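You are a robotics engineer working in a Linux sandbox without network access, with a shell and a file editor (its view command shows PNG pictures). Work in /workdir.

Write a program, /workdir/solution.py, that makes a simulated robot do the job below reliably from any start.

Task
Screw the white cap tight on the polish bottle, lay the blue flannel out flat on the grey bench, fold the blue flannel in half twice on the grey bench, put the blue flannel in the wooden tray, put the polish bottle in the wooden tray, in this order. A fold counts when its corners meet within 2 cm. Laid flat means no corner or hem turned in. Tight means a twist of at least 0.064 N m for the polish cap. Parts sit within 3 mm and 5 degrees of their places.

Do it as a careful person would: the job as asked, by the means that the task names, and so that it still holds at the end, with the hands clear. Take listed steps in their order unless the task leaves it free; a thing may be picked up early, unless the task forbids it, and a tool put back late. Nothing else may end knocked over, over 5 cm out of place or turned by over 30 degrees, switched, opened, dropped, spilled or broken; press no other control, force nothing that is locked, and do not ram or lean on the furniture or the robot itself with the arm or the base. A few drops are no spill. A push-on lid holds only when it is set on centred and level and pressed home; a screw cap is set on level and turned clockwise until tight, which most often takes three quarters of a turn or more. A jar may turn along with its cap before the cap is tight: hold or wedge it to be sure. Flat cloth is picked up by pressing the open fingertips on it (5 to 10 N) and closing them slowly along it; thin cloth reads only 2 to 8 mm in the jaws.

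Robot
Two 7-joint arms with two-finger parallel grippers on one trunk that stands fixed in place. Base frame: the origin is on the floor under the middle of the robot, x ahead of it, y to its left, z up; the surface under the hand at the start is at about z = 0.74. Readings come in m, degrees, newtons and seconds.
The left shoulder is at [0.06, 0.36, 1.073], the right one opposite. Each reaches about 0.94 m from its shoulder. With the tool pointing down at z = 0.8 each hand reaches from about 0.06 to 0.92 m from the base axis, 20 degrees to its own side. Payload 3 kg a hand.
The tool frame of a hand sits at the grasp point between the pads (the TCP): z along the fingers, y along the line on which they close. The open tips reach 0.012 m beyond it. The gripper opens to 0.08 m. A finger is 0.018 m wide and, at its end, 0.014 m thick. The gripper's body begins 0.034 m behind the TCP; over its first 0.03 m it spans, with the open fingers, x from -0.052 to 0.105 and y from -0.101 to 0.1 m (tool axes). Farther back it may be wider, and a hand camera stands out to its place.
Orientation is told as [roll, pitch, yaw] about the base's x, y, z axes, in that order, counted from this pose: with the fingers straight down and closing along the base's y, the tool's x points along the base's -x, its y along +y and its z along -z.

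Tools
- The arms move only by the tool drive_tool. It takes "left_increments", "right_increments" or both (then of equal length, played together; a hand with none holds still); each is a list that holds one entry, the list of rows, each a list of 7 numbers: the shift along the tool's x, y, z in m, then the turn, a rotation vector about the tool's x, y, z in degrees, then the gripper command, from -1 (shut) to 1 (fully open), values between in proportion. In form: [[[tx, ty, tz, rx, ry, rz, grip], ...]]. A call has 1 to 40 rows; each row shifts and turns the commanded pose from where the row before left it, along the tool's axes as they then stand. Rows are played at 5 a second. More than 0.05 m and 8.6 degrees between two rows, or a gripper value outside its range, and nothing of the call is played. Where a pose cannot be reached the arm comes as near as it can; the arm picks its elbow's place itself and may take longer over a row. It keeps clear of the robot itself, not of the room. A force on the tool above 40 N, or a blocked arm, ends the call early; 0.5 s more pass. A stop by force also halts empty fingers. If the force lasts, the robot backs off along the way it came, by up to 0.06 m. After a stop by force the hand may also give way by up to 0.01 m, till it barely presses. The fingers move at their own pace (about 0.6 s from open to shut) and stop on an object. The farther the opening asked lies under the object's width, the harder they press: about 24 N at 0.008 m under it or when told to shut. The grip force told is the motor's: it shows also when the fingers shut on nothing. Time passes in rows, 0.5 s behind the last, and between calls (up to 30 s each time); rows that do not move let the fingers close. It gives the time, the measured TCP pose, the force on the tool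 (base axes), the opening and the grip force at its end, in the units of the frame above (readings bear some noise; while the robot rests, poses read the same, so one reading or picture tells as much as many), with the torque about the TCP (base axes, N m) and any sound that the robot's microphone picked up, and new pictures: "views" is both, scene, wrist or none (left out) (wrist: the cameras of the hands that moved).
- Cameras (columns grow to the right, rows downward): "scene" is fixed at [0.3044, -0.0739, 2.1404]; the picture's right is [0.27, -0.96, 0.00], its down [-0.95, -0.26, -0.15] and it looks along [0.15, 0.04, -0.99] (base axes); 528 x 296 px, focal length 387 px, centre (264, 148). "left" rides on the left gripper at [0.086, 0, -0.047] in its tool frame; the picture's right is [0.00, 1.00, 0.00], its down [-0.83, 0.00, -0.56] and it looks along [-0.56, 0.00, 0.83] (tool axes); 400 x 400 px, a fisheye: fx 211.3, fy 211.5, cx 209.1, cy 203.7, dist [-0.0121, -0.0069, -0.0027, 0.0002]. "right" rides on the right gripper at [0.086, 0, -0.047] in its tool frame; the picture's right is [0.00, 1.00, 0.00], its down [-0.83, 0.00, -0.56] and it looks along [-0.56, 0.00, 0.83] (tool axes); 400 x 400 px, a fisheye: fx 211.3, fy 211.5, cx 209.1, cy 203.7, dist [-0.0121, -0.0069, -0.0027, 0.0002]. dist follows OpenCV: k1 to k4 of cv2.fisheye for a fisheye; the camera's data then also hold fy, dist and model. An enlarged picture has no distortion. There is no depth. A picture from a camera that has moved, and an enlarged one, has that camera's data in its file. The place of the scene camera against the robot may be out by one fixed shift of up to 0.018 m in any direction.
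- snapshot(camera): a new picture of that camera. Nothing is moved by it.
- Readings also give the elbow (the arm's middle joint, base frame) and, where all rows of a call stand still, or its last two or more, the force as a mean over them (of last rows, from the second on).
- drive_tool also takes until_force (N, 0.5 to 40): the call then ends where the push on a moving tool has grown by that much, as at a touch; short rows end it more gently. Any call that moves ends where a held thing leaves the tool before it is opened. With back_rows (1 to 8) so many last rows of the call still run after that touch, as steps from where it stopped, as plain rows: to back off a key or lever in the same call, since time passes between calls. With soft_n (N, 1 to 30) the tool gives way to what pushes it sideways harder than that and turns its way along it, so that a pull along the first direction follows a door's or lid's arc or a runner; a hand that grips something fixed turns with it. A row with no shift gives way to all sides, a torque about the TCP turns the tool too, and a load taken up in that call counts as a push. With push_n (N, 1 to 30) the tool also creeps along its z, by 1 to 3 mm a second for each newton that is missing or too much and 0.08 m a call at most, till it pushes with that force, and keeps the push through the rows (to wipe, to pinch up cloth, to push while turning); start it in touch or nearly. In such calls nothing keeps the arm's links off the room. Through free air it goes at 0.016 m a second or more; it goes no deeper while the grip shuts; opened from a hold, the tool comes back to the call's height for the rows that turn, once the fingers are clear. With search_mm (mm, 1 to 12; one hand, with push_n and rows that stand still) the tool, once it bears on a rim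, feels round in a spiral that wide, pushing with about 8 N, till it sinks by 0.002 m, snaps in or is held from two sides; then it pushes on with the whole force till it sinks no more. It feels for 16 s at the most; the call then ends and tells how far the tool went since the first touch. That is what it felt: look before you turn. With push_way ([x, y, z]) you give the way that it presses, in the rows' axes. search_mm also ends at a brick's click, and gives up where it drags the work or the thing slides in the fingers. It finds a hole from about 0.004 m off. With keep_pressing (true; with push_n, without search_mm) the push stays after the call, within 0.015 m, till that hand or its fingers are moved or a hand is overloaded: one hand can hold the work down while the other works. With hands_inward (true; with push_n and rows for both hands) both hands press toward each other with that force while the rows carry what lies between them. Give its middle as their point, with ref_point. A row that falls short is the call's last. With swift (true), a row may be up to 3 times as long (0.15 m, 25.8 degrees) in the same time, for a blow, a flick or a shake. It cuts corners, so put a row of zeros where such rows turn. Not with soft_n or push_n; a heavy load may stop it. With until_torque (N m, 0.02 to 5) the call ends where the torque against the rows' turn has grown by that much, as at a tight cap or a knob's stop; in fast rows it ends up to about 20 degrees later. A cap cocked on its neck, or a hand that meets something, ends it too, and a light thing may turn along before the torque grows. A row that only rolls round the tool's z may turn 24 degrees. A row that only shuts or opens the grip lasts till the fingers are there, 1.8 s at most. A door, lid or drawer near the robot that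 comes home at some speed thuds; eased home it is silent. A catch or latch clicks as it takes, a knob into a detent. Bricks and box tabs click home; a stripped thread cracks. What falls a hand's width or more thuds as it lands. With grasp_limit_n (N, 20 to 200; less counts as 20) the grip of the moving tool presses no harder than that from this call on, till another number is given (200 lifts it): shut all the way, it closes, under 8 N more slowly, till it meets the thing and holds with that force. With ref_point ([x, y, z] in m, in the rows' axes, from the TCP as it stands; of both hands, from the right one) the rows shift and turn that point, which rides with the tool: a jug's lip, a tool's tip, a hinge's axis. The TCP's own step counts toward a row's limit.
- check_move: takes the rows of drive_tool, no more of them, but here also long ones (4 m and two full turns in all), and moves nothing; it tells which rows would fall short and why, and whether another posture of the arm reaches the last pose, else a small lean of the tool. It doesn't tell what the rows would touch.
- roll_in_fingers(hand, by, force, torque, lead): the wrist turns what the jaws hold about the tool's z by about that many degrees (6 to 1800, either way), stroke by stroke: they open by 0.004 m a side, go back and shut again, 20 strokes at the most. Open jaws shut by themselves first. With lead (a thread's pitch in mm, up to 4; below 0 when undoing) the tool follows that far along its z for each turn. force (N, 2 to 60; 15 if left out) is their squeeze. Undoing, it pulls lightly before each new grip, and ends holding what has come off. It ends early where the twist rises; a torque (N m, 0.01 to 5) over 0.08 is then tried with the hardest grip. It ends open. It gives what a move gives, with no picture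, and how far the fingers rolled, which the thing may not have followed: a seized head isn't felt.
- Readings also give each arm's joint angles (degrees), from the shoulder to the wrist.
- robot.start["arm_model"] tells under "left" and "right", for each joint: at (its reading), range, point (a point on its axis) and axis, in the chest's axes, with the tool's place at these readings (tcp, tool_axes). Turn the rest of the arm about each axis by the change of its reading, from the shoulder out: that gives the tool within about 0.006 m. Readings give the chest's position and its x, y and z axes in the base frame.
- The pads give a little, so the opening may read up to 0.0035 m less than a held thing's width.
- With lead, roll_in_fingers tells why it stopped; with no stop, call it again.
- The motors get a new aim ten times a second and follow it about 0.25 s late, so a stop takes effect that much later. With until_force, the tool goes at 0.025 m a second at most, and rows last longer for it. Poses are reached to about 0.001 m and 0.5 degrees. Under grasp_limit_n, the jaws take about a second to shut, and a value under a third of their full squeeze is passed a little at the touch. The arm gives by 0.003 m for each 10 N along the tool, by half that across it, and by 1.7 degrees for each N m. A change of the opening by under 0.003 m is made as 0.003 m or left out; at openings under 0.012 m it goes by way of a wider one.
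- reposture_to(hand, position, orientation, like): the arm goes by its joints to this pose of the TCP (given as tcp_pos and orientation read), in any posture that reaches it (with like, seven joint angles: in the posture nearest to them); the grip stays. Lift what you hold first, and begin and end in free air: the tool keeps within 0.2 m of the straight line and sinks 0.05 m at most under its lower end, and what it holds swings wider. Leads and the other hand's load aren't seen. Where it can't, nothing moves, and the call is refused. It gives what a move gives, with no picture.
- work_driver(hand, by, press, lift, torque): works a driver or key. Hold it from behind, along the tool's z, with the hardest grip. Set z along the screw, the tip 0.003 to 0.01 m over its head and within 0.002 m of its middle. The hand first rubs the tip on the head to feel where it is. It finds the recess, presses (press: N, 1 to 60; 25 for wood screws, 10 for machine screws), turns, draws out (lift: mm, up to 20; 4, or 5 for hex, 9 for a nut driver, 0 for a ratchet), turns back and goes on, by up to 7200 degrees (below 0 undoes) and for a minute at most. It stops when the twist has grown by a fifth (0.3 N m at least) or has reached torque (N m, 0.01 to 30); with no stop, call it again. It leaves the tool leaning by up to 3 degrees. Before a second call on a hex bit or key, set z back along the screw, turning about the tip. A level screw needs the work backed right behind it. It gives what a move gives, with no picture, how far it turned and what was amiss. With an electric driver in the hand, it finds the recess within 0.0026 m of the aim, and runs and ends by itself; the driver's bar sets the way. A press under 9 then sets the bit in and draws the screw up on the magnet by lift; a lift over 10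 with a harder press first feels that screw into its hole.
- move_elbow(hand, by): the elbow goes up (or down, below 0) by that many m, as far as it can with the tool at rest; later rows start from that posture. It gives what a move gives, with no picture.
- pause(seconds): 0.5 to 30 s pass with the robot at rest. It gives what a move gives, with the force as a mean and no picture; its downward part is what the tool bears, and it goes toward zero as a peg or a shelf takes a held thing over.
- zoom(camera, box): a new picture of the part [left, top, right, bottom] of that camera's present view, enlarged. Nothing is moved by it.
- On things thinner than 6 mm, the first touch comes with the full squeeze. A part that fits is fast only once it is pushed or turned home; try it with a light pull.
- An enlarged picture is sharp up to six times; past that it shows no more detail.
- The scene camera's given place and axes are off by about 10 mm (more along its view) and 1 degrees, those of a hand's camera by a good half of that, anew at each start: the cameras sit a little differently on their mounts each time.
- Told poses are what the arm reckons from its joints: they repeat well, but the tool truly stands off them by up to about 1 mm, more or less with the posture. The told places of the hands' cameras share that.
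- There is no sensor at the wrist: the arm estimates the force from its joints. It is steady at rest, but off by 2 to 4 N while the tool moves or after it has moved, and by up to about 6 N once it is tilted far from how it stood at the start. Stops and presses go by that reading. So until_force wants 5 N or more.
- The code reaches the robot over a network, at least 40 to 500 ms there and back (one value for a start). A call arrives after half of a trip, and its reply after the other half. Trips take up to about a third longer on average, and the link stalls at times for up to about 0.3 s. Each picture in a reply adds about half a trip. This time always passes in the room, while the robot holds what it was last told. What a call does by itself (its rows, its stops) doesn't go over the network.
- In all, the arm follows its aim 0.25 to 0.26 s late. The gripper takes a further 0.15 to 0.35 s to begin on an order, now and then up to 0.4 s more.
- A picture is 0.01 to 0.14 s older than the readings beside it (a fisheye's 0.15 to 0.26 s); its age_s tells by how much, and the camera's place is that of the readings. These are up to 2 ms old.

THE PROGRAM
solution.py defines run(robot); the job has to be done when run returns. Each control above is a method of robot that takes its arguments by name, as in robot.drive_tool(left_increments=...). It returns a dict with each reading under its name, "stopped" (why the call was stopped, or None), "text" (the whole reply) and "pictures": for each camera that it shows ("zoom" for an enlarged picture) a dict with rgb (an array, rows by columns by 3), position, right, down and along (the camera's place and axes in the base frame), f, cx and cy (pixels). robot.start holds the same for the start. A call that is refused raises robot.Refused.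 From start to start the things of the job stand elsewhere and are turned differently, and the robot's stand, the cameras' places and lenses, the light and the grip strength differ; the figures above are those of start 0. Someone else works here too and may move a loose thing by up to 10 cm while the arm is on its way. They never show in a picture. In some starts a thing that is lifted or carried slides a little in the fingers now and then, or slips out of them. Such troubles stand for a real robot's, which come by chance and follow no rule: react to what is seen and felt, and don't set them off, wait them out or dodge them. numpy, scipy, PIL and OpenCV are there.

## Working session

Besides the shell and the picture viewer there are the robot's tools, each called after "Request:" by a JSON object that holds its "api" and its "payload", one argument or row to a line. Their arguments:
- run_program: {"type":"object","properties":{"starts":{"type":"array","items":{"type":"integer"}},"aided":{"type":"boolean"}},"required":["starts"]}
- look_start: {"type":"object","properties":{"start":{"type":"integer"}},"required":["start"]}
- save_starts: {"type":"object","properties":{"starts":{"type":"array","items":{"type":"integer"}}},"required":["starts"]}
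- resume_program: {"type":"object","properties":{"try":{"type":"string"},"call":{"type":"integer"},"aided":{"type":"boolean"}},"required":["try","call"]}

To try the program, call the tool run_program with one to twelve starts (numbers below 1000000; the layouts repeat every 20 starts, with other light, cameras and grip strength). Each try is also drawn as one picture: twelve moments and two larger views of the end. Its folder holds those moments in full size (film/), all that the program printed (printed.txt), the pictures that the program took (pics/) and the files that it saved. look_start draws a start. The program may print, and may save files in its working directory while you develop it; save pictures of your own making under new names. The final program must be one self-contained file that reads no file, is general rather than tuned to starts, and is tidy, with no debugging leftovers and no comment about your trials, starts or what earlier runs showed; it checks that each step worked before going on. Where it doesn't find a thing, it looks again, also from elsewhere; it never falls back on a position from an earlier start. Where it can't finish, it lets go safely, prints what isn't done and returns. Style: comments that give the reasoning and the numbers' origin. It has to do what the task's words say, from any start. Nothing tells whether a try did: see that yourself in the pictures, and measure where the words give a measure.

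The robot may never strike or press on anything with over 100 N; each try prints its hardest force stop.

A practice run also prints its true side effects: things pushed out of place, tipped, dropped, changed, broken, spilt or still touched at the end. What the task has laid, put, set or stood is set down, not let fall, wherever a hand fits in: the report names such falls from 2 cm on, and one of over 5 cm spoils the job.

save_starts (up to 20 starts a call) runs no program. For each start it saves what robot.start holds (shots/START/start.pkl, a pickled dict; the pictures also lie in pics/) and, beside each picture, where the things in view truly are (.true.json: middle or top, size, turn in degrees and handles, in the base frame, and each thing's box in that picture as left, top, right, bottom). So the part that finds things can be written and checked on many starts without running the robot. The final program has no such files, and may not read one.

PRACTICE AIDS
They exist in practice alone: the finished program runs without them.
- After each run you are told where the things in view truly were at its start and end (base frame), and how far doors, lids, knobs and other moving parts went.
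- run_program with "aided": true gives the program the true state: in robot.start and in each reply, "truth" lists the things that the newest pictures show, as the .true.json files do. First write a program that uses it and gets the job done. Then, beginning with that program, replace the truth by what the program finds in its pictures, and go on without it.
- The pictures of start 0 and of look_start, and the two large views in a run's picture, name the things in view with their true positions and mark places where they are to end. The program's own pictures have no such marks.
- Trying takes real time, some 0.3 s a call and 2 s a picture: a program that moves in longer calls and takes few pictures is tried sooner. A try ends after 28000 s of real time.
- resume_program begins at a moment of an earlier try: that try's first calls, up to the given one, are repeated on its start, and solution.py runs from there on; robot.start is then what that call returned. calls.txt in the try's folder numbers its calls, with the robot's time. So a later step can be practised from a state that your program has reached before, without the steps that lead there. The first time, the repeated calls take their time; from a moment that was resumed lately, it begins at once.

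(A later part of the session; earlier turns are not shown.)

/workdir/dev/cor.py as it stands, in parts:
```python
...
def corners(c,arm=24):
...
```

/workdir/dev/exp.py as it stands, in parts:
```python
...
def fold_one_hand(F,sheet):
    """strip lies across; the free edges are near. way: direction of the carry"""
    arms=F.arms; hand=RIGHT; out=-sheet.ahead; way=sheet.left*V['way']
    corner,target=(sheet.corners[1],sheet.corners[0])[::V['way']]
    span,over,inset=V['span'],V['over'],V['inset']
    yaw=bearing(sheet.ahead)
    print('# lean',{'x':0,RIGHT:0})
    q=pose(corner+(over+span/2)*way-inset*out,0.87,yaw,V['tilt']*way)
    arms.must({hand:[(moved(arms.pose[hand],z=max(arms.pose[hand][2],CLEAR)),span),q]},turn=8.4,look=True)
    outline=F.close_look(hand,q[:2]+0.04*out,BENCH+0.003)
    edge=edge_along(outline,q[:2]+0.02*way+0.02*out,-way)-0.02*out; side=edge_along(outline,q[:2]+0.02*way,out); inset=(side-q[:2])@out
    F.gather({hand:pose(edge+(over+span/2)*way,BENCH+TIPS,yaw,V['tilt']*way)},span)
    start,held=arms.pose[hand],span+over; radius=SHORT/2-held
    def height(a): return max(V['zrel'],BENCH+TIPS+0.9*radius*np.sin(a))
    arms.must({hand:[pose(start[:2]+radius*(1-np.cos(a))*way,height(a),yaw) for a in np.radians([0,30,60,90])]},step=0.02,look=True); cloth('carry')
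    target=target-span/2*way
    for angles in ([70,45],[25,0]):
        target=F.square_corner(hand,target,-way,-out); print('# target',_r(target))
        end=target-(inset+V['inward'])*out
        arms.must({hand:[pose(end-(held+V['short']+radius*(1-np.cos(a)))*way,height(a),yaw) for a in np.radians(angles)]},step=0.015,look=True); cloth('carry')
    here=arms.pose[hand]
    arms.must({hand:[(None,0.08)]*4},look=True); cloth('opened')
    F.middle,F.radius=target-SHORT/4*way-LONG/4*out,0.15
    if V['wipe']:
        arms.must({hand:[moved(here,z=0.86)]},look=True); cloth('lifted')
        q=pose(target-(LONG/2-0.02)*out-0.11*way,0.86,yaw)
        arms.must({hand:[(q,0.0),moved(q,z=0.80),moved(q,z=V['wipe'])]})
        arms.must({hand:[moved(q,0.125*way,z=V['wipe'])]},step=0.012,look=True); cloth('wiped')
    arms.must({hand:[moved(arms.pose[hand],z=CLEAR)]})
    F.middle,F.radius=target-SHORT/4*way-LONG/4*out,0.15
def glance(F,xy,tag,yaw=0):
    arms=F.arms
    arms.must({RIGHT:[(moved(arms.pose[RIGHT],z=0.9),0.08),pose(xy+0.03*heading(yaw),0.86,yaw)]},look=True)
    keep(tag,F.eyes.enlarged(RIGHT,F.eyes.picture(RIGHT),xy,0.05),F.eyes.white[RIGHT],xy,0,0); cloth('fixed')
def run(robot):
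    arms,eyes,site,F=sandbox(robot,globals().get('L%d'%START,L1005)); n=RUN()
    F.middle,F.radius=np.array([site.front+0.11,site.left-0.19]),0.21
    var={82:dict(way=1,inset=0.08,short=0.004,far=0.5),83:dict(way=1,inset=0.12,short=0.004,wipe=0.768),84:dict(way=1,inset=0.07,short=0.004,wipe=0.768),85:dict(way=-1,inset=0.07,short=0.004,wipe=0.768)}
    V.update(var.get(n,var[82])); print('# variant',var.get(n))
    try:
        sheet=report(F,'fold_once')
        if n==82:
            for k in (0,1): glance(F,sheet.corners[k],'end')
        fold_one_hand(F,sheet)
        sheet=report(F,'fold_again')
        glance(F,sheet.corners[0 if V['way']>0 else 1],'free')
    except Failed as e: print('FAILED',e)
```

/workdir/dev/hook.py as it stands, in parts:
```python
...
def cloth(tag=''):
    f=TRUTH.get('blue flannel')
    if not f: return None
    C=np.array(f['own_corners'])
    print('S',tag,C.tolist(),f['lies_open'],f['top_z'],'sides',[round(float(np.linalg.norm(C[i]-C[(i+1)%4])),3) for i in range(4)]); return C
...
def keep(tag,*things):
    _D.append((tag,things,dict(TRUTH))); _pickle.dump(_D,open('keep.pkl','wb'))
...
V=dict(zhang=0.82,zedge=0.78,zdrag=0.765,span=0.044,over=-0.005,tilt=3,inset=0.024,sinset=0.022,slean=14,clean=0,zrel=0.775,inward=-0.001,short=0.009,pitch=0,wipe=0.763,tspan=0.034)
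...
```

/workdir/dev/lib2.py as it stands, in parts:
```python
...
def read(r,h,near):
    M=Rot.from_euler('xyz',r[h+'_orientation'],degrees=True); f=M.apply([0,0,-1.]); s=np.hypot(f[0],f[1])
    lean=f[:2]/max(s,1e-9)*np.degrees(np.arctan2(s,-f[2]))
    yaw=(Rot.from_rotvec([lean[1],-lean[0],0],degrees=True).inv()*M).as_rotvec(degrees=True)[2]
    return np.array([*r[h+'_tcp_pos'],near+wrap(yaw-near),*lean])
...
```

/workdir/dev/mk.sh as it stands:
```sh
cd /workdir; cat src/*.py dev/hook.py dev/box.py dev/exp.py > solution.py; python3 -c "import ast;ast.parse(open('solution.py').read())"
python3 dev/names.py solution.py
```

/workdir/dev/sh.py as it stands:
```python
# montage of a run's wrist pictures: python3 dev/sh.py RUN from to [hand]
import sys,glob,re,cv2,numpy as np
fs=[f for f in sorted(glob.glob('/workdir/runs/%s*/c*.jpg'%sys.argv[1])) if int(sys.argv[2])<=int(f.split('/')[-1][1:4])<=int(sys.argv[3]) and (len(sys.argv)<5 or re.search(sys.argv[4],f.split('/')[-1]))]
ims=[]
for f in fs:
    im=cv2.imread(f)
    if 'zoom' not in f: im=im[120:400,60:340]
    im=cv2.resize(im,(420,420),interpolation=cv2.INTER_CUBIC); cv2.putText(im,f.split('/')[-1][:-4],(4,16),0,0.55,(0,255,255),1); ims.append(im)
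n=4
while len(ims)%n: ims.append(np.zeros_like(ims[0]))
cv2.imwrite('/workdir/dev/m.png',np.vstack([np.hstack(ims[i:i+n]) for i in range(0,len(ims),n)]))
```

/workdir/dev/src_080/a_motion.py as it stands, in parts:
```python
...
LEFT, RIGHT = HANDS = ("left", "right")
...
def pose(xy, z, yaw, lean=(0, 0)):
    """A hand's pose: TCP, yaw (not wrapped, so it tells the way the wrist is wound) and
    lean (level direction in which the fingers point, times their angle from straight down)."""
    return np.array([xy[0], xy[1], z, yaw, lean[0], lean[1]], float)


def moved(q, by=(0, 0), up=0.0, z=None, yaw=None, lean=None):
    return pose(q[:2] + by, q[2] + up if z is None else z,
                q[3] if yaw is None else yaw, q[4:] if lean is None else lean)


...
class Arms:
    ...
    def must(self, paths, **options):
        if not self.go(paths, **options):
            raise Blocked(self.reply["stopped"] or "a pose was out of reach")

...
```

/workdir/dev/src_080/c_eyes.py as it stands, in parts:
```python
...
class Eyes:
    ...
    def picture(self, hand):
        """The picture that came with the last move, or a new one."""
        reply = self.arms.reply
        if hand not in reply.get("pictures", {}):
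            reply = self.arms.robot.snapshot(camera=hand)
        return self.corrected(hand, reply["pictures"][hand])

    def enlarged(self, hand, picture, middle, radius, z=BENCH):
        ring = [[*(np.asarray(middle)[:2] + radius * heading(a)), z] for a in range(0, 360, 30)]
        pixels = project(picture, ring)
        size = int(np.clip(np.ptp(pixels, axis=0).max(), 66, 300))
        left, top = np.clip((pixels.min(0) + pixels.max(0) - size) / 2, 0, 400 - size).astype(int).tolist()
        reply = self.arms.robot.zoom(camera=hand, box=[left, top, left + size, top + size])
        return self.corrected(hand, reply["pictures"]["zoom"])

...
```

View /workdir/dev/m.png

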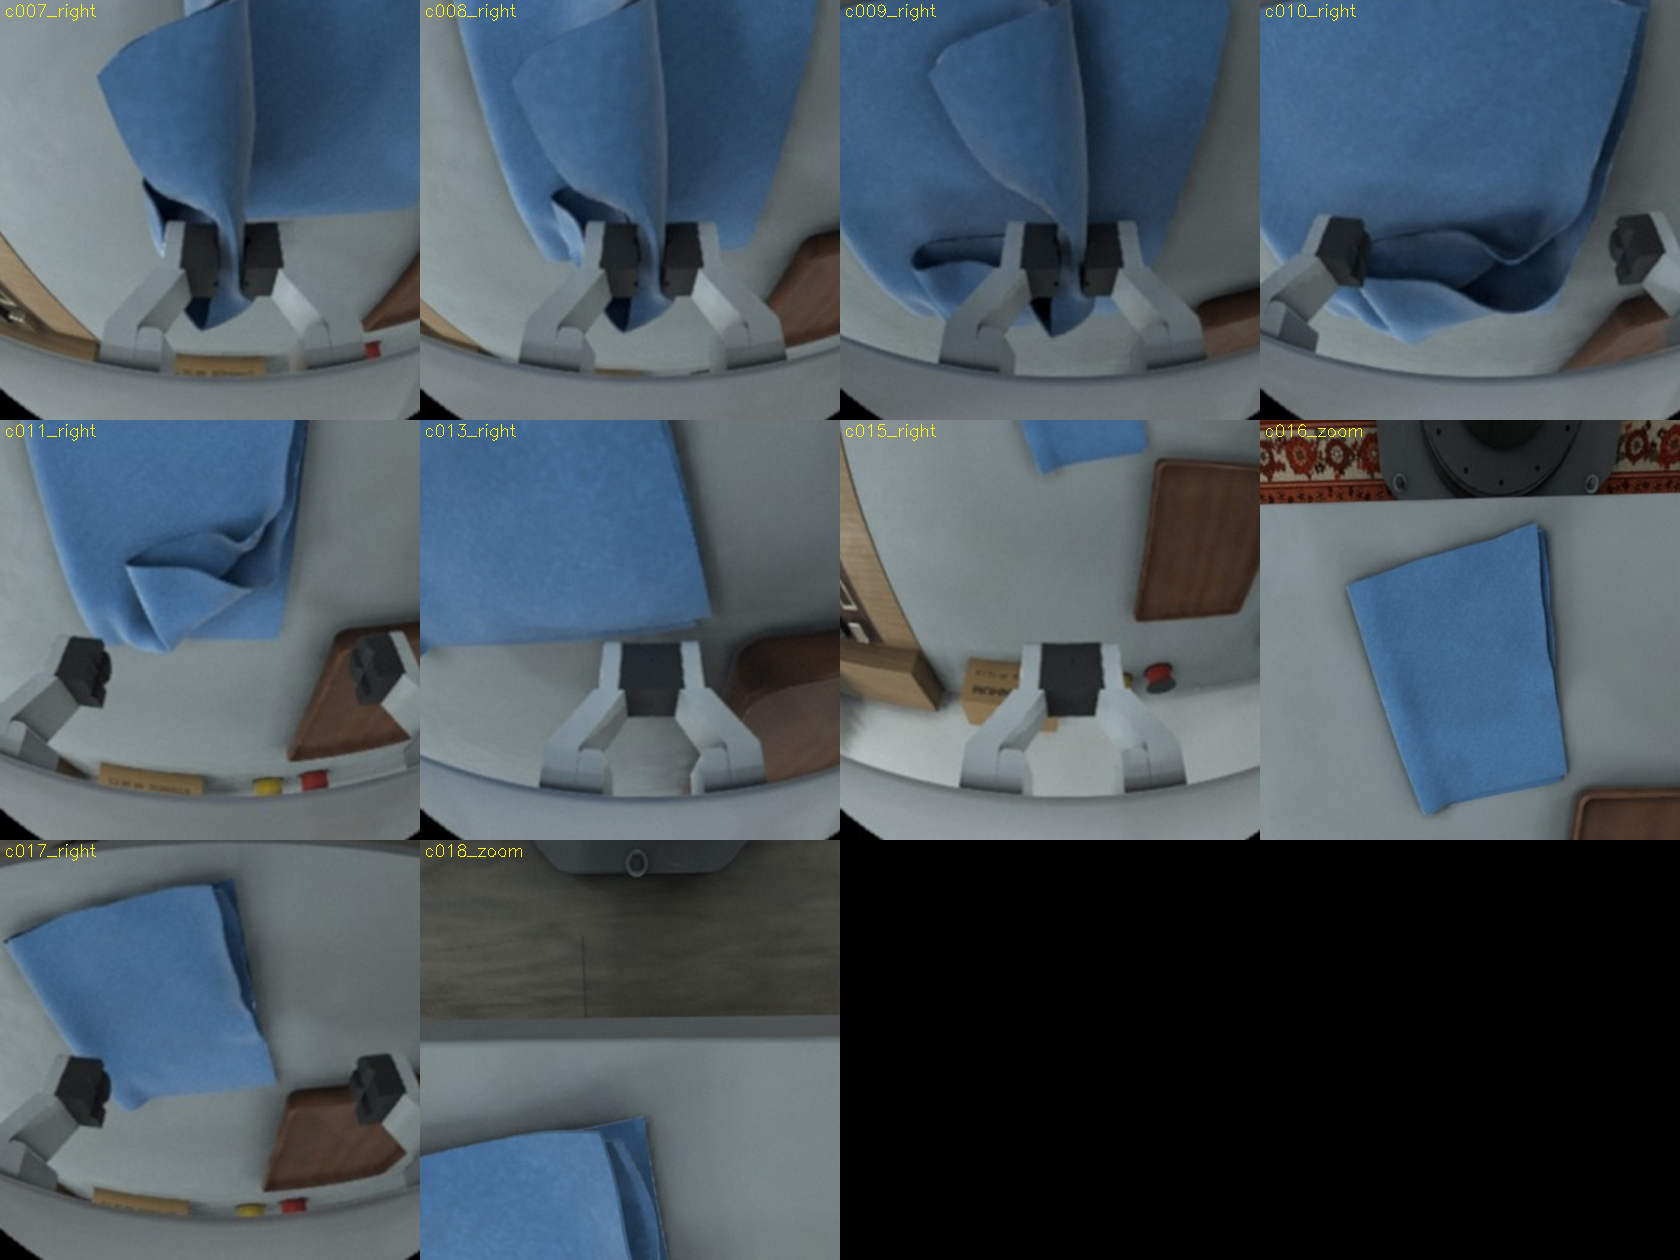

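```bash
cd /workdir; sed -i 's/85:dict(way=-1,inset=0.07,short=0.004,wipe=0.768)/85:dict(way=1,inset=0.075,short=0.004,wipe=0.768,span=0.078)/' dev/exp082.py; python3 - <<'E'
s=open('/workdir/dev/exp082.py').read()
s=s.replace("        arms.must({hand:[moved(here,z=0.86)]},look=True); cloth('lifted')","""        if V['span']>0.05: arms.must({hand:[moved(here,(held+0.02)*way)]},step=0.015,look=True); cloth('pushed')
        arms.must({hand:[moved(arms.pose[hand],z=0.86)]},look=True); cloth('lifted')""")
s=s.replace("        glance(F,sheet.corners[0 if V['way']>0 else 1],'free')","""        xy=sheet.corners[0 if V['way']>0 else 1]
        arms.must({RIGHT:[(moved(arms.pose[RIGHT],z=0.9),0.08),pose(xy+[0.0,-0.02*V['way']],0.9,0),pose(xy+[0.0,-0.02*V['way']],0.80,0,(8,0))]},look=True)
        keep('side',eyes.enlarged(RIGHT,eyes.picture(RIGHT),xy+[0,-0.02*V['way']],0.04))""")
open('/workdir/dev/exp082.py','w').write(s)
E
cp dev/exp082.py dev/exp.py; sh dev/mk.sh
```

```text
(no output)
```

Request:
{"api": "resume_program", "payload": {
  "try": "080_start1005",
  "call": 105,
  "aided": true
}}

```text
start 1005: the program ran to its end; ended at 284 s after 19 calls; force stops 0; side effects: none; picture: runs/085_start1005/film.png
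truly, at the start (base frame, m): polish bottle middle [0.4, 0.237, 0.792], turned 36.0 degrees; polish cap middle [0.41, 0.013, 0.748], turned 6.0 degrees; blue flannel middle [0.506, -0.22, 0.761], its own corners [[0.414, -0.228, 0.741], [0.495, -0.26, 0.741], [0.653, -0.213, 0.742], [0.443, -0.087, 0.741]], 26% lying open; grey bench top [0.695, 0.268, 0.74], turned -90.0 degrees; care tray top [0.633, 0.154, 0.745], turned -90.0 degrees; black power plug middle [0.463, 0.338, 0.745], turned -170.0 degrees; wooden tray middle [0.633, 0.154, 0.752], turned -90.0 degrees; black power lead middle [0.463, 0.49, 0.742]; white power plug middle [0.413, 0.331, 0.745], turned -168.0 degrees; wiring chart middle [0.833, 0.635, 0.948], turned -90.0 degrees; white power lead middle [0.413, 0.44, 0.742]; orange patch plug middle [0.363, 0.372, 0.746], turned -160.0 degrees; pedalboard middle [0.606, 0.635, 0.78], turned -90.0 degrees
truly, at the end (base frame, m): polish bottle middle [0.399, 0.243, 0.792], turned 93.0 degrees; polish cap middle [0.399, 0.243, 0.84], turned -104.0 degrees; blue flannel middle [0.382, -0.095, 0.745], its own corners [[0.288, -0.01, 0.748], [0.291, -0.028, 0.757], [0.288, -0.042, 0.754], [0.294, -0.017, 0.741]], 26% lying open; grey bench top [0.695, 0.268, 0.74], turned -90.0 degrees; care tray top [0.633, 0.154, 0.745], turned -90.0 degrees; orange patch plug middle [0.363, 0.578, 0.746], turned -160.0 degrees; black power plug middle [0.413, 0.628, 0.745], turned -170.0 degrees; blue patch lead middle [0.313, 0.635, 0.743]; orange patch plug middle [0.363, 0.692, 0.746], turned -160.0 degrees; white power plug middle [0.413, 0.549, 0.745], turned -167.0 degrees; black power plug middle [0.463, 0.642, 0.745], turned -170.0 degrees; white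 power plug middle [0.463, 0.721, 0.745], turned -168.0 degrees; orange patch lead middle [0.363, 0.475, 0.743]; blue patch plug middle [0.313, 0.455, 0.746], turned -162.0 degrees; black power lead middle [0.463, 0.49, 0.742]; black power lead middle [0.413, 0.78, 0.742]
```

```bash
cd /workdir; python3 dev/st.py '085*' '.' 'sheet|target'; python3 dev/sh.py 085 6 40 'right|zoom'
```

```text
== 085_start1005
 fold_once 0.51 top8 z5,3,1,1 0-3 (-6,8) 1-2 (2,6) w29.4
  # sheet [0.195, 0.317, 0.002] [0.002, 0.004, 0.0, 0.001] [[0.288, 0.005], [0.288, -0.315], [0.484, -0.313], [0.484, 0.0]]
 swept   0.46 top32 z8,17,1,1 0-3 (-6,7) 1-2 (6,5) w3.5
 carry   0.34 top104 z7,91,72,1 (-6,7) (37,-218) (26,-224) at (294,-17) MAX 243 w3.5
  # target [0.296, -0.016]
 carry   0.28 top83 z7,68,50,1 (-6,7) (39,-137) (25,-141) at (294,-17) MAX 162 w3.5
  # target [0.289, -0.007]
 carry   0.26 top54 z7,38,18,1 (-6,7) (26,-101) (11,-101) at (294,-17) MAX 116 w3.5
 opened  0.26 top20 z8,17,14,1 (-6,7) (-3,-11) (-6,-25) at (294,-17) MAX 32 w80.0
 pushed  0.26 top20 z8,17,14,1 (-6,7) (-3,-11) (-6,-25) at (294,-17) MAX 32 w80.0
 lifted  0.26 top20 z8,17,14,1 (-6,7) (-3,-11) (-6,-25) at (294,-17) MAX 32 w80.0
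 wiped   0.26 top20 z8,17,14,1 (-6,7) (-3,-11) (-6,-25) at (294,-17) MAX 32 w0.0
 fold_again 0.26 top20 z8,17,14,1 (-6,7) (-3,-11) (-6,-25) at (294,-17) MAX 32 w0.0
  # sheet [0.197, 0.168, 0.001] [0.001, 0.005, 0.004, 0.002] [[0.288, -0.008], [0.284, -0.181], [0.483, -0.171], [0.484, -0.008]]
```

View /workdir/dev/m.png

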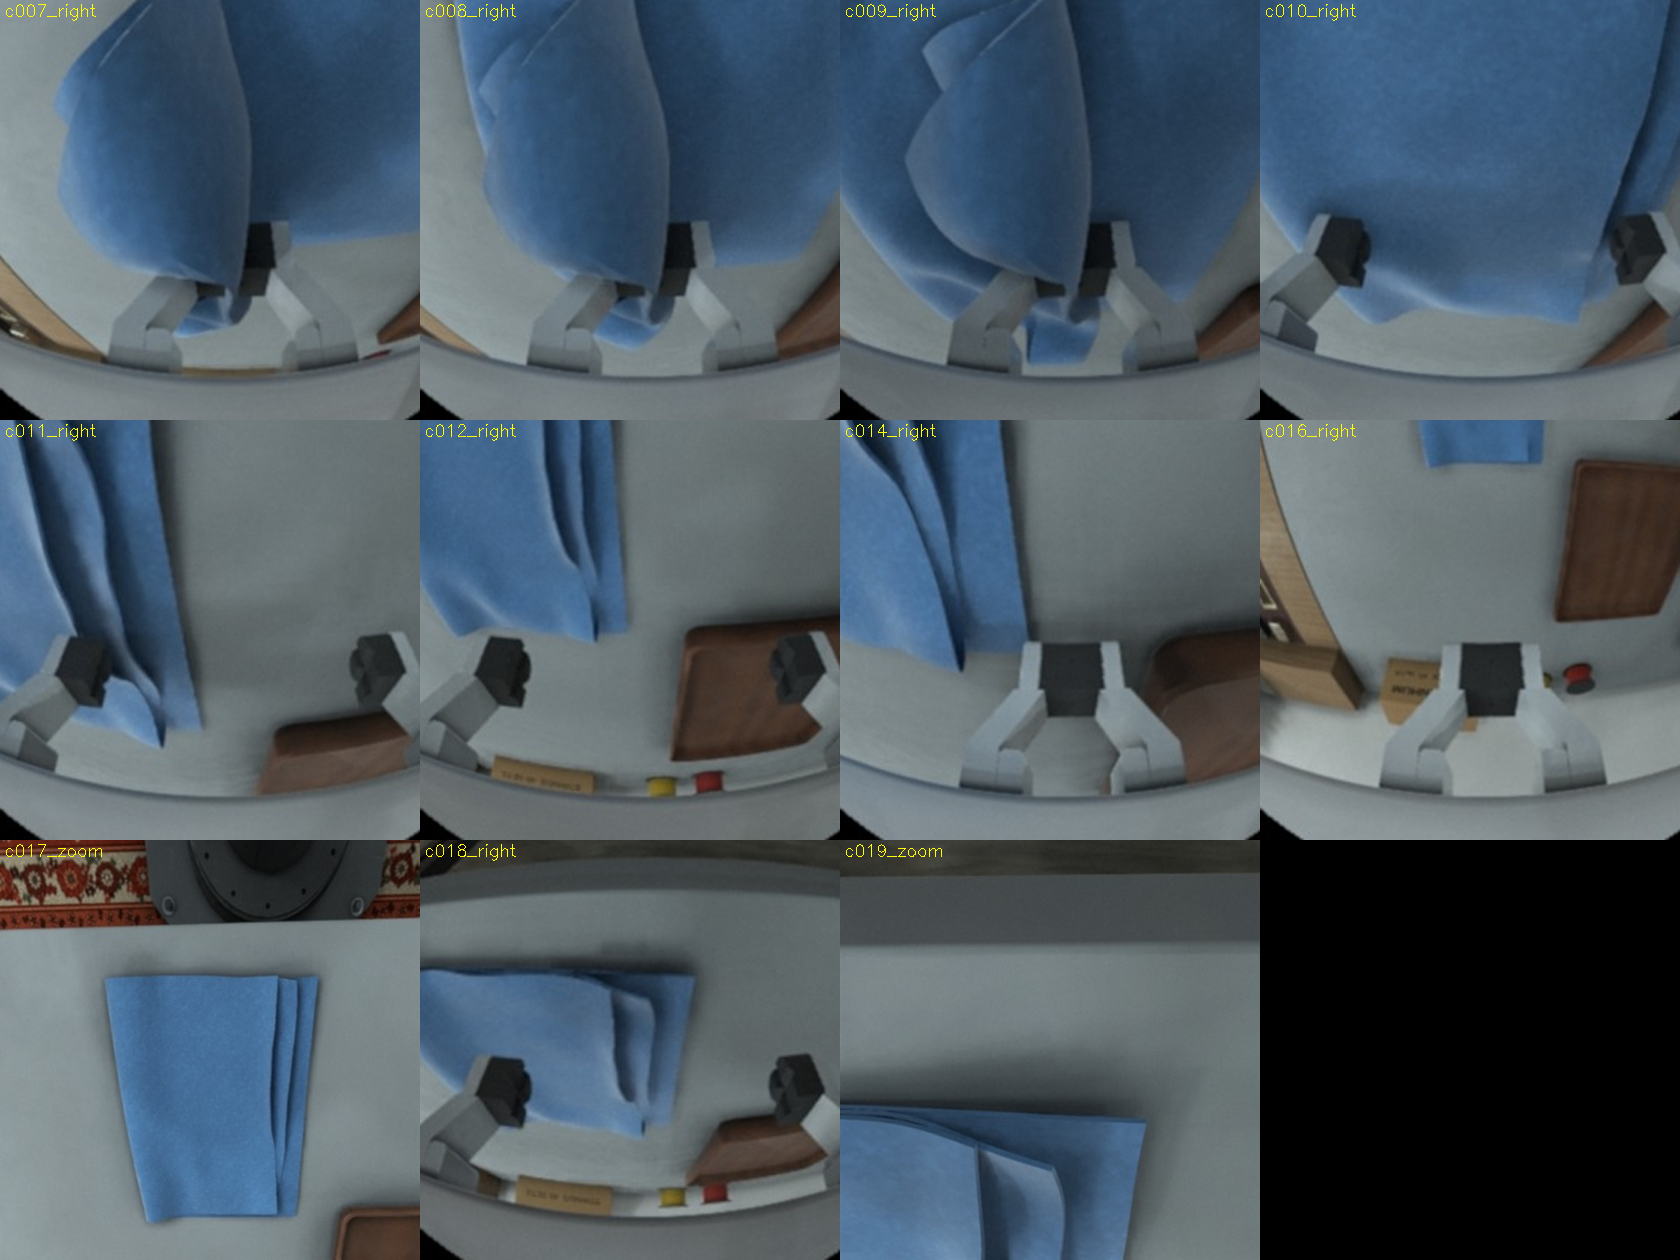

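```bash
cd /workdir; python3 dev/st.py '040*' 'fold1|fold2' 'variant' | cut -c1-120; python3 dev/st.py '034*' 'fold1|fold2' | cut -c1-120;  sed -n '/def fold_again/,/def into/p' runs/040_start*/solution.py | head -48
```

```text
== 040_start730
  # variant 0.036 0
 fold1   0.52 top19 z18,3,5,9 0-3 (14,-11) 1-2 (14,23) w29.6
 fold2   0.25 top25 z20,1,4,10 (19,-9) (18,-4) (5,-10) at (324,-405) MAX 23 w29.9
== 040_start749
  # variant 0.046 0
 fold1   0.51 top18 z1,3,5,1 0-3 (13,-15) 1-2 (16,26) w30.2
 fold2   0.26 top34 z1,1,1,1 (19,-19) (22,69) (11,38) at (415,-320) MAX 88 w29.5
== 040_start778
  # variant 0.07 0
  80 park:657 t213+1.3(1) l[0.435, -0.125, 0.896][-11, 0, -4] w29.7 F[0, (row 1: the arm would meet the other arm; short
  FAILED a pose was out of reach
== 040_start785
  # variant 0.036 20
 fold1   0.5 top23 z6,2,2,1 0-3 (0,-11) 1-2 (6,14) w29.6
 fold2   0.27 top21 z9,1,1,3 (17,-23) (28,-7) (30,-28) at (290,-193) MAX 41 w30.2
== 040_start803
  # variant 0.046 20
 fold1   0.51 top18 z10,3,4,8 0-3 (7,-17) 1-2 (15,21) w30.2
 fold2   0.26 top29 z6,1,3,8 (17,-22) (20,-4) (16,-20) at (446,-255) MAX 27 w30.2
== 040_start834
  # variant 0.07 20
 fold1   0.51 top29 z8,3,3,1 0-3 (8,-13) 1-2 (13,20) w30.0
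 fold2   0.27 top21 z6,1,5,6 (24,-27) (29,-15) (30,-30) at (290,-313) MAX 42 w29.6
== 040_start847
  # variant 0.036 0
  FAILED the flannel is not in both hands
== 040_start862
  # variant 0.046 0
  FAILED the flannel is not laid flat
== 040_start897
  # variant 0.07 0
 fold1   0.49 top31 z1,1,1,1 0-3 (-2,-26) 1-2 (1,-20) w29.6
 fold2   0.27 top24 z1,1,1,2 (6,-35) (16,-14) (-1,4) at (305,-365) MAX 39 w29.6
== 040_start901
  # variant 0.036 20
  FAILED the flannel is not laid flat
== 040_start932
  # variant 0.046 20
 fold1   0.5 top20 z9,9,6,1 0-3 (-2,-10) 1-2 (4,10) w30.1
 fold2   0.27 top26 z1,1,1,1 (31,-31) (116,19) (31,3) at (427,-339) MAX 117 w30.4
== 040_start956
  # variant 0.07 20
  FAILED the flannel is not laid flat
== 034_start494
 fold1   0.52 top18 z8,2,4,1 0-3 (12,-8) 1-2 (17,28) w29.9
 fold2   0.3 top35 z5,1,5,1 (13,3) (68,20) (79,-6) at (584,-298) MAX 79 w30.1
== 034_start517
 fold1   0.52 top22 z12,5,6,5 0-3 (-9,25) 1-2 (-10,29) w29.7
  FAILED the flannel is not in both hands
== 034_start525
 fold1   0.52 top17 z6,2,11,1 0-3 (2,14) 1-2 (5,25) w29.6
 fold2   0.29 top33 z6,2,1,1 (4,14) (64,-8) (71,-35) at (618,-188) MAX 83 w30.3
== 034_start544
  FAILED the flannel is not laid flat
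== 034_start567
 fold1   0.48 top30 z2,3,4,1 0-3 (-13,-14) 1-2 (-17,11) w30.2
 fold2   0.27 top38 z1,13,1,1 (-10,-17) (53,-17) (9,22) at (627,-341) MAX 64 w30.1
== 034_start590
 fold1   0.51 top22 z22,4,3,14 0-3 (2,12) 1-2 (7,23) w29.7
 fold2   0.27 top32 z16,1,3,2 (-6,14) (12,36) (1,6) at (522,-384) MAX 37 w29.7
== 034_start613
  FAILED the flannel is not laid flat
== 034_start626
  65 hang_and_lay:830 t130+4.9(23) l[0.26, -0.269, 1.124][10, -9, -136]  (row 15: the arm would meet the other arm; shor
  FAILED the flannel is not laid flat
== 034_start655
  66 hang_and_lay:807 t145+1.3(7) r[0.592, -0.085, 0.785][-7, 0, -146] w (row 2: joint 3, 7 at its end (1 is at the shou
  FAILED the flannel is not laid flat
== 034_start661
 fold1   0.51 top25 z9,2,4,1 0-3 (8,-10) 1-2 (13,29) w30.5
 fold2   0.3 top29 z5,1,1,1 (13,-11) (37,30) (36,-2) at (582,-312) MAX 47 w30.2
== 034_start682
  FAILED the flannel is not laid flat
== 034_start700
 fold1   0.51 top17 z7,7,10,4 0-3 (0,12) 1-2 (3,28) w29.6
 fold2   0.27 top23 z7,1,2,3 (1,15) (21,14) (3,-14) at (523,-346) MAX 33 w30.4
    def fold_again(self, sheet):
        """Pinches up the middle line of both plies, and draws the hanging halves onto the bench
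        over its front edge, which combs all four plies taut."""
        arms, site, left = self.arms, self.site, sheet.left
        edge = edge_along(sheet.outline, sheet.corners[1:3].mean(0) + 0.03 * left + V['off'] * sheet.ahead, -left)
        fold = edge_along(sheet.outline, sheet.corners[[0, 3]].mean(0) - 0.03 * left, left)
        grasp = {RIGHT: pose(edge + 0.02 * left, BENCH + TIPS, bearing(left) - 180),
                 LEFT: reaching(LEFT, pose(fold - 0.022 * left, BENCH + TIPS, bearing(left) - 180, -10 * left), 15, -left)}
        if grasp[LEFT] is None:
            raise Failed("the flannel lies out of the left hand's reach")
        for hand, lean in ((RIGHT, 25 * left), (LEFT, None)):
            # only the jaws' full width raises a ridge high enough to take in the lower ply
            arms.must({hand: [(moved(grasp[hand], SIDE[hand] * 0.06 * left, z=CLEAR), 0.08),
                              moved(grasp[hand], z=0.80)]}, turn=8.4)
            self.press(hand, moved(grasp[hand], z=0.77))
            self.stroke(hand, np.zeros(2), 0.0, 7)
            arms.must({hand: [moved(arms.pose[hand], up=0.015, lean=lean)]}, look=True)
            cloth('pinch')  # DEV
        self.check_held()
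        start, leans = dict(arms.pose), (13, 25)
        middle, gap = (start[LEFT] + start[RIGHT])[:2] / 2, (start[LEFT] - start[RIGHT])[:2]
        turn, x = wrap(90 - bearing(gap)), max(site.front - 0.025, 0.235)
        y = site.left - 0.13
        self.carry([self.abreast(start, middle, 0.91, 0, leans), self.abreast(start, (x, y), 0.91, turn, leans)], 0.025)
        end = site.front + SHORT / 2 + 0.015
        self.carry([self.abreast(start, (x, y), z, turn, leans, V['blean']) for x, z in [
            (x, V['zhang']), (site.front + 0.01, V['zedge']), (site.front + 0.06, V['zdrag']), (end, V['zdrag'])]], 0.015, BENCH)
        # The rear finger stays put as the jaws open, and then tips the fold forward.
        here = dict(arms.pose)
        arms.must({h: [(moved(here[h], (0.005 * k, 0)), 0.01 * k) for k in (1, 2, 3)] + [None] * 2
                   + [moved(here[h], (0.06, 0), up=0.004), moved(here[h], (0.07, 0), z=CLEAR)] for h in HANDS}, step=0.012)
        self.middle, self.radius = np.array([end - 0.04, y]), 0.15

    def slide(self, sheet, middle, turn):
        """Slides and turns the folded flannel under the open fingertips: the plies grip each
        other better than the bench, so they move as one."""
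        arms = self.arms
        yaw = fitting_yaw(RIGHT, sheet.middle, bearing(sheet.ahead) - 90, -90)
        yaw = yaw + 180 if yaw is None else yaw
        q = pose(sheet.middle, 0.775, yaw)
        arms.must({RIGHT: [(moved(arms.pose[RIGHT], z=max(arms.pose[RIGHT][2], CLEAR)), 0.08), moved(q, z=CLEAR)]}, turn=8.4)
        self.press(RIGHT, q)
        here = arms.pose[RIGHT]
        # it turns where its corners, 0.126 from its middle, stay clear of the tray and on the bench
        free = np.array([max(here[0], self.site.front + 0.13), min(here[1], self.site.left - 0.13)])
        arms.go({RIGHT: [None, pose(free, here[2], yaw), pose(free, here[2], yaw + turn), pose(middle, here[2], yaw + turn)]},
                step=0.01, turn=5, push_n=4)
        arms.must({RIGHT: [moved(arms.pose[RIGHT], z=CLEAR)]})
```

```bash
cd /workdir; for r in 055 056 057 058 059 063 064 065 066 067 068 069 070 071 072 073 074 077 078 079; do python3 dev/st.py "$r*" 'scoop|lift|tray|down|swept' 'variant' | cut -c1-130 | grep -v "out of reach\|(row"; done; for r in 063 066 068 070 072 074; do echo "--- $r"; sed -n '/^def run(robot):$/,$p' runs/${r}_start290/solution.py | tail -22 | cut -c1-190 | grep -v "^V=\|^L[0-9]"; done | head -120
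```

```text
== 055_start290
 scoop   0.22 top50 z3,13,11,1 (4,-4) (-1,-8) (-4,1) at (587,-359) MAX 14 w3.8
 down    0.23 top48 z13,21,18,6 (3,1) (-1,4) (0,15) at (594,-135) MAX 19 w4.3
 tray    0.26 top33 z12,21,18,6 (4,2) (0,5) (1,17) at (594,-132) MAX 20 w35.4
== 056_start290
 scoop   0.24 top52 z34,39,52,17 (3,-13) (10,-14) (4,-15) at (536,-225) MAX 38 w4.6
 down    0.24 top50 z32,36,50,15 (0,-8) (7,-10) (1,-11) at (551,29) MAX 36 w4.6
 tray    0.25 top45 z13,16,27,6 (2,16) (15,16) (10,12) at (552,25) MAX 26 w49.9
== 057_start290
  # variant (0.036, 5, 0, 0.812, 1)
 scoop   0.24 top39 z3,12,12,1 (4,-5) (1,-11) (-1,-2) at (585,-331) MAX 15 w7.0
 down    0.25 top36 z8,18,18,6 (3,-3) (-1,-7) (0,6) at (583,-125) MAX 13 w7.2
 tray    0.26 top29 z8,18,17,6 (4,-2) (-1,-7) (1,6) at (583,-122) MAX 13 w36.2
== 058_start290
  # variant (0.046, 5, 0, 0.812, 1)
 scoop   0.22 top63 z3,14,10,1 (4,-4) (0,-9) (6,16) at (588,-331) MAX 26 w3.2
 down    0.23 top57 z9,18,15,6 (4,-2) (2,-2) (18,31) at (598,-126) MAX 36 w3.2
 tray    0.27 top27 z9,19,15,6 (5,-2) (2,-2) (18,30) at (598,-125) MAX 36 w36.2
== 059_start290
  # variant (0.07, 3, 0, 0.812, 1)
 scoop   0.22 top53 z3,13,11,1 (4,-4) (0,-8) (-2,2) at (586,-325) MAX 14 w6.7
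 down    0.22 top50 z9,19,18,6 (4,-1) (1,-1) (3,12) at (592,-131) MAX 17 w6.7
 tray    0.25 top33 z9,19,18,6 (5,-1) (2,-1) (4,11) at (591,-128) MAX 16 w35.7
== 063_start290
  # variant (0.045, 0.015, 8)
 scoop   0.25 top37 z3,13,11,1 (4,-5) (0,-11) (-10,4) at (588,-353) MAX 18 w2.0
 down    0.25 top52 z48,52,16,43 (4,6) (-3,19) (8,34) at (571,-164) MAX 44 w2.0
 tray    0.25 top47 z46,47,15,43 (4,7) (-2,21) (10,28) at (571,-158) MAX 40 w45.5
== 064_start290
  # variant (0.065, 0.015, 8)
 scoop   0.23 top44 z5,14,11,1 (3,-3) (-2,-3) (-7,7) at (588,-349) MAX 15 w7.0
 down    0.22 top53 z21,24,17,53 (18,18) (15,20) (13,31) at (575,-163) MAX 49 w7.2
 tray    0.24 top51 z17,22,16,51 (21,13) (19,16) (19,28) at (575,-154) MAX 48 w64.4
== 065_start290
  # variant (0.046, 2, 1, 14)
 scoop   0.23 top62 z3,14,10,1 (4,-4) (0,-10) (8,9) at (583,-352) MAX 21 w3.2
 down    0.23 top59 z9,19,13,6 (3,-2) (0,-4) (13,26) at (602,-116) MAX 33 w3.2
 tray    0.27 top28 z9,19,14,6 (3,-3) (0,-4) (13,25) at (602,-114) MAX 32 w35.7
== 066_start290
  # variant (0.036, 2, 1, 14)
 scoop   0.22 top59 z3,11,12,1 (4,-4) (0,-11) (0,-4) at (586,-342) MAX 14 w3.5
 down    0.22 top62 z9,18,18,6 (3,-3) (0,-7) (2,3) at (599,-107) MAX 13 w4.1
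 tray    0.25 top28 z8,18,17,6 (3,-4) (0,-7) (2,3) at (599,-105) MAX 13 w36.5
== 067_start290
  # variant (0.07, 0.04, 5)
 down    0.25 top28 z3,11,12,1 (4,-4) (0,-11) (1,-4) at (585,-283) MAX 14 w0.0
 tray    0.25 top28 z3,11,12,1 (4,-4) (0,-11) (1,-4) at (585,-283) MAX 14 w36.0
== 068_start290
  # variant [(0.046, -2), (0.034, -2), (0.022, 22), (0, 22)]
 scoop   0.22 top48 z3,12,11,1 (4,-5) (0,-12) (2,-1) at (586,-345) MAX 16 w3.8
 down    0.23 top42 z10,20,18,6 (4,-1) (1,1) (6,17) at (596,-120) MAX 21 w3.8
 tray    0.26 top31 z10,19,18,6 (4,-1) (1,0) (6,16) at (597,-113) MAX 20 w36.0
== 069_start290
  # variant [(0.06, -2), (0.048, -2), (0.032, 22), (0, 22)]
 scoop   0.21 top54 z2,10,11,1 (5,-4) (1,-12) (2,-6) at (586,-343) MAX 15 w3.2
 down    0.24 top51 z12,18,17,6 (5,-1) (4,16) (10,26) at (580,-135) MAX 29 w3.5
 tray    0.26 top32 z13,19,16,6 (5,-1) (4,16) (11,27) at (580,-129) MAX 30 w35.7
== 070_start290
  # variant (0.046, 'A', 0.06, 4)
 scoop   0.23 top59 z3,14,10,1 (4,-5) (0,-10) (9,9) at (580,-354) MAX 21 w3.8
 down    0.21 top62 z4,11,30,1 (3,-7) (0,-11) (13,14) at (591,-205) MAX 34 w3.8
 tray    0.26 top31 z9,19,16,6 (3,-3) (1,-4) (13,27) at (604,-117) MAX 33 w36.5
== 071_start290
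  # variant (0.046, 'B', 0.06, 4)
 scoop   0.23 top62 z3,14,10,1 (4,-4) (0,-10) (9,10) at (580,-354) MAX 22 w3.8
 down    0.21 top63 z4,11,30,1 (3,-6) (1,-10) (14,15) at (590,-205) MAX 35 w3.8
  FAILED a move was refused: row 1 steps farther than a row can; nothing moved
== 072_start290
  # variant (0.03, 2, 14)
 scoop   0.23 top44 z3,13,10,1 (4,-4) (0,-10) (6,4) at (588,-341) MAX 15 w5.2
 down    0.24 top49 z9,18,19,6 (4,-3) (2,-4) (15,15) at (584,-112) MAX 24 w5.2
 tray    0.27 top26 z9,18,18,6 (3,-3) (2,-4) (15,14) at (583,-95) MAX 23 w36.2
== 073_start290
  # variant (0.024, 2, 14)
 scoop   0.24 top34 z3,10,12,1 (4,-4) (0,-12) (0,-6) at (584,-341) MAX 15 w3.8
 down    0.24 top36 z8,17,18,6 (3,-3) (-1,-8) (1,-5) at (590,-103) MAX 13 w3.8
 tray    0.26 top24 z8,17,18,6 (3,-3) (-1,-8) (1,-4) at (589,-82) MAX 13 w35.7
== 074_start290
  # variant (0.03, 16, 7)
 scoop   0.24 top42 z3,14,9,1 (3,-4) (0,-8) (8,9) at (585,-341) MAX 19 w3.8
 down    0.25 top35 z8,19,17,6 (3,-3) (0,-5) (13,16) at (584,-113) MAX 24 w3.8
 tray    0.26 top27 z8,19,16,6 (3,-2) (0,-5) (12,14) at (582,-102) MAX 22 w35.7
== 077_start290
  # variant (0.044, 5, 8, 0)
 scoop   0.24 top38 z3,11,12,1 (-4,-2) (-12,2) (-6,1) at (398,-379) MAX 15 w7.2
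 down    0.24 top40 z13,21,22,37 (-24,10) (-30,13) (-26,12) at (428,-146) MAX 36 w7.2
 tray    0.27 top35 z13,21,22,35 (-24,11) (-30,14) (-26,13) at (429,-146) MAX 35 w0.0
== 078_start290
  # variant (0.044, 5, 8, 0.82, 0.08)
 scoop   0.23 top40 z3,11,12,1 (-5,-3) (-13,1) (-7,1) at (402,-381) MAX 16 w7.8
 down    0.23 top44 z9,18,18,6 (-5,1) (-11,4) (-6,3) at (410,-114) MAX 16 w7.8
 tray    0.26 top26 z9,18,18,6 (-5,1) (-11,4) (-6,3) at (410,-114) MAX 16 w19.7
== 079_start290
  # variant (0.036, 6, 8, 0.85, 0.085)
  FAILED stopped in row 4 (right hand): the held thing left the tool; the commanded pose is now the measured one
--- 063
    arms.must({hand:[(moved(q,z=0.93),span),moved(q,up=0.04),moved(q,up=0.018)]},turn=8.4)
    arms.go({hand:[moved(q,up=-0.01)]},step=0.002,until_force=5,look=True); cloth('touch')
    count=int(span/0.004)
    arms.go({hand:[None]*2+[(None,span*max(0,1-k/count)) for k in range(count+1)]+[None]*2},push_n=push,look=True); cloth('shut')
    arms.must({hand:[moved(arms.pose[hand],up=0.02,lean=(0,0))]},look=True); cloth('scoop')
    here=arms.pose[hand]
    end=pose(tray.at(along,room[1]-0.02-(span+inset)),0.77,bearing(tray.along)); way=(end-here)[:2]
    arms.must({hand:[moved(here,0.08*way,z=zt),moved(end,-0.55*way,z=zt)]},step=0.012,look=True); cloth('half')
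    arms.must({hand:[moved(end,-0.3*way,z=0.785),end]},step=0.012,look=True); cloth('down')
    arms.go({hand:[moved(end,z=FLOOR+TIPS-0.002)]},step=0.002,until_force=5)
    F.stroke(hand,tray.across*span/2,span,5); cloth('open')
    arms.must({hand:[moved(arms.pose[hand],z=CLEAR)]},step=0.02)
    F.middle,F.radius=tray.at(along,0),0.15
def run(robot):
    arms,eyes,site,F=sandbox(robot,L290); n=RUN()
    try:
        F.middle,F.radius=np.array([0.49,-0.27]),0.15
        sheet=report(F,'fold2')
        v={63:(0.045,0.015,8),64:(0.065,0.015,8)}.get(n,(0.045,0.015,8)); print('# variant',v)
        by_ridge(F,sheet,*v)
        report(F,'tray')
    except Failed as e: print('FAILED',e)
--- 066
    edge=edge_along(sheet.outline,sheet.middle,sheet.left); inward=-sheet.left
    q=pose(edge+inward*(span/2-out-TIPS*np.sin(np.radians(tilt))),BENCH+TIPS+0.004,bearing(sheet.ahead),inward*tilt)
    arms.must({hand:[(moved(q,z=0.93),span),moved(q,up=0.04),moved(q,up=0.015)]},turn=8.4)
    arms.go({hand:[moved(q,up=-0.008)]},step=0.002,until_force=5); cloth('touch')
    here,count=arms.pose[hand],int(span/0.004)
    arms.go({hand:[None]*4+[(moved(here,follow*inward*span/2*np.clip((k-1)/count,0,1-0.007/span)),span*max(0,1-k/count)) for k in range(1,count+2)]+[None]*2},push_n=push,look=True); cloth('s
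    arms.must({hand:[moved(arms.pose[hand],up=0.02,lean=(0,0))]},look=True); cloth('scoop')
    here=arms.pose[hand]
    end=pose(tray.at(along,room[1]-0.02-(span-out)),0.77,bearing(tray.along)); way=(end-here)[:2]
    arms.must({hand:[moved(here,0.08*way,z=zt),moved(end,-0.55*way,z=zt)]},step=0.012,look=True); cloth('half')
    arms.must({hand:[moved(end,-0.3*way,z=0.785),end]},step=0.012,look=True); cloth('down')
    arms.must({hand:[(moved(end,tray.across*0.02*k/4),0.036*k/4) for k in range(1,5)]+[None]*2+[moved(end,tray.across*0.02,z=CLEAR)]},step=0.02)
    F.middle,F.radius=tray.at(along,0),0.15
def run(robot):
    arms,eyes,site,F=sandbox(robot,L290); n=RUN()
    try:
        F.middle,F.radius=np.array([0.49,-0.27]),0.15
        sheet=report(F,'fold2')
        v={65:(0.046,2,1,14),66:(0.036,2,1,14)}.get(n,(0.046,2,1,14)); print('# variant',v)
        by_spine(F,sheet,*v)
        report(F,'tray')
    except Failed as e: print('FAILED',e)
--- 068
    arms.go({hand:[moved(q,up=-0.008)]},step=0.002,until_force=5); cloth('touch')
    for a,b in zip(stages,stages[1:]):
        z0=arms.pose[hand][2]-at(*a,0)[2]
        n=int(max(abs(a[0]-b[0])/0.004,abs(a[1]-b[1])/3,1)+0.5); S=np.linspace(a,b,n+1)
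        arms.go({hand:[None]+[(at(max(S[k-1,0],0.007),S[k-1,1],z0),S[k,0]) for k in range(1,n+1)]+[at(max(b[0],0.007),b[1],z0),None]},push_n=push,look=True); cloth('shut')
    here=arms.pose[hand]
    arms.must({hand:[moved(here,up=0.015),moved(here,up=0.02,lean=(0,0))]},step=0.01,look=True); cloth('scoop')
    here=arms.pose[hand]
    end=pose(tray.at(along,room[1]-0.02-(span-out)),0.77,bearing(tray.along)); way=(end-here)[:2]
    arms.must({hand:[moved(here,0.08*way,z=zt),moved(end,-0.55*way,z=zt)]},step=0.012); cloth('half')
    arms.must({hand:[moved(end,-0.3*way,z=0.785),end]},step=0.012,look=True); cloth('down')
    arms.must({hand:[(moved(end,tray.across*0.02*k/4),0.036*k/4) for k in range(1,5)]+[None]*2+[moved(end,tray.across*0.02,z=CLEAR)]},step=0.02)
    F.middle,F.radius=tray.at(along,0),0.15
def run(robot):
    arms,eyes,site,F=sandbox(robot,L290); n=RUN()
    try:
        F.middle,F.radius=np.array([0.49,-0.27]),0.15
        sheet=report(F,'fold2')
        v={68:[(0.046,-2),(0.034,-2),(0.022,22),(0,22)],69:[(0.06,-2),(0.048,-2),(0.032,22),(0,22)]}.get(n,[(0.046,-2),(0.034,-2),(0.022,22),(0,22)]); print('# variant',v)
        by_roll(F,sheet,v)
        report(F,'tray')
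    except Failed as e: print('FAILED',e)
--- 070
        arms.go({hand:[moved(mid,z=0.755)]},step=0.002,until_force=5)
        arms.go({hand:[None,pose(tray.at(along,room[1]-0.02-(span-out)),arms.pose[hand][2],mid[3])]},step=0.008,push_n=push,look=True); cloth('drawn')
        end=moved(arms.pose[hand],up=0.01)
        arms.must({hand:[end]+[(moved(end,tray.across*0.02*k/4),0.036*k/4) for k in range(1,5)]+[None]*2+[moved(end,tray.across*0.02,z=CLEAR)]},step=0.02)
    else:
        end=arms.pose[hand]
        arms.must({hand:[(moved(end,tray.across*0.02*k/4),0.036*k/4) for k in range(1,5)]+[None]*2+[moved(end,tray.across*0.02,z=0.82)]},step=0.02,look=True); cloth('freed')
        q=moved(end,-0.003*tray.across,z=0.78,yaw=end[3]+90)
        arms.must({hand:[(moved(q,z=0.82),0.08)]},turn=20)
        F.press(hand,q,FLOOR+TIPS-0.004)
        arms.go({hand:[None,pose(tray.at(along,room[1]-0.02-(span-out)),arms.pose[hand][2],q[3])]},step=0.008,push_n=push,look=True); cloth('drawn')
        arms.must({hand:[moved(arms.pose[hand],z=CLEAR)]})
    F.middle,F.radius=tray.at(along,0),0.15
def run(robot):
    arms,eyes,site,F=sandbox(robot,L290); n=RUN()
    try:
        F.middle,F.radius=np.array([0.49,-0.27]),0.15
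        sheet=report(F,'fold2')
        v={70:(0.046,'A',0.06,4),71:(0.046,'B',0.06,4)}.get(n,(0.046,'B',0.06,4)); print('# variant',v)
        by_press(F,sheet,*v)
        report(F,'tray'); print('# tray',TRUTH.get('wooden tray'))
    except Failed as e: print('FAILED',e)
--- 072
    arms.must({hand:[(moved(q,z=0.93),span),moved(q,up=0.04),moved(q,up=0.015)]},turn=8.4)
    arms.go({hand:[moved(q,up=-0.008)]},step=0.002,until_force=5); cloth('touch')
    here,count=arms.pose[hand],int(span/0.004)
    arms.go({hand:[None]*4+[(moved(here,inward*span/2*np.clip((k-1)/count,0,1-0.007/span)),span*max(0,1-k/count)) for k in range(1,count+2)]+[None]*2},push_n=push,look=True); cloth('shut')
    arms.must({hand:[moved(arms.pose[hand],up=0.02,lean=(0,0))]},look=True); cloth('scoop')
    here=arms.pose[hand]
    end=pose(tray.at(along,room[1]-0.02-0.8*(span-out)),0.77,bearing(tray.along)); way=(end-here)[:2]
    arms.must({hand:[moved(here,0.08*way,z=zt),moved(end,-0.55*way,z=zt)]},step=0.012); cloth('half')
    arms.must({hand:[moved(end,-0.35*way,z=zt)]},step=0.012); cloth('65')
    arms.must({hand:[moved(end,-0.2*way,z=zt-0.005)]},step=0.012); cloth('80')
    arms.must({hand:[end]},step=0.012,look=True); cloth('down')
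    arms.must({hand:[(moved(end,tray.across*0.02*k/4),0.036*k/4) for k in range(1,5)]+[None]*2+[moved(end,tray.across*0.02,z=CLEAR)]},step=0.02)
    F.middle,F.radius=tray.at(along,0),0.15
def run(robot):
    arms,eyes,site,F=sandbox(robot,L290); n=RUN()
    try:
        F.middle,F.radius=np.array([0.49,-0.27]),0.15
        sheet=report(F,'fold2')
        v={72:(0.03,2,14),73:(0.024,2,14),74:(0.03,16,7)}.get(n,(0.03,16,7)); print('# variant',v)
        by_spine(F,sheet,*v)
        report(F,'tray')
    except Failed as e: print('FAILED',e)
--- 074
    arms.must({hand:[(moved(q,z=0.93),span),moved(q,up=0.04),moved(q,up=0.015)]},turn=8.4)
    arms.go({hand:[moved(q,up=-0.008)]},step=0.002,until_force=5); cloth('touch')
    here,count=arms.pose[hand],int(span/0.004)
    arms.go({hand:[None]*4+[(moved(here,inward*span/2*np.clip((k-1)/count,0,1-0.007/span)),span*max(0,1-k/count)) for k in range(1,count+2)]+[None]*2},push_n=push,look=True); cloth('shut')
```

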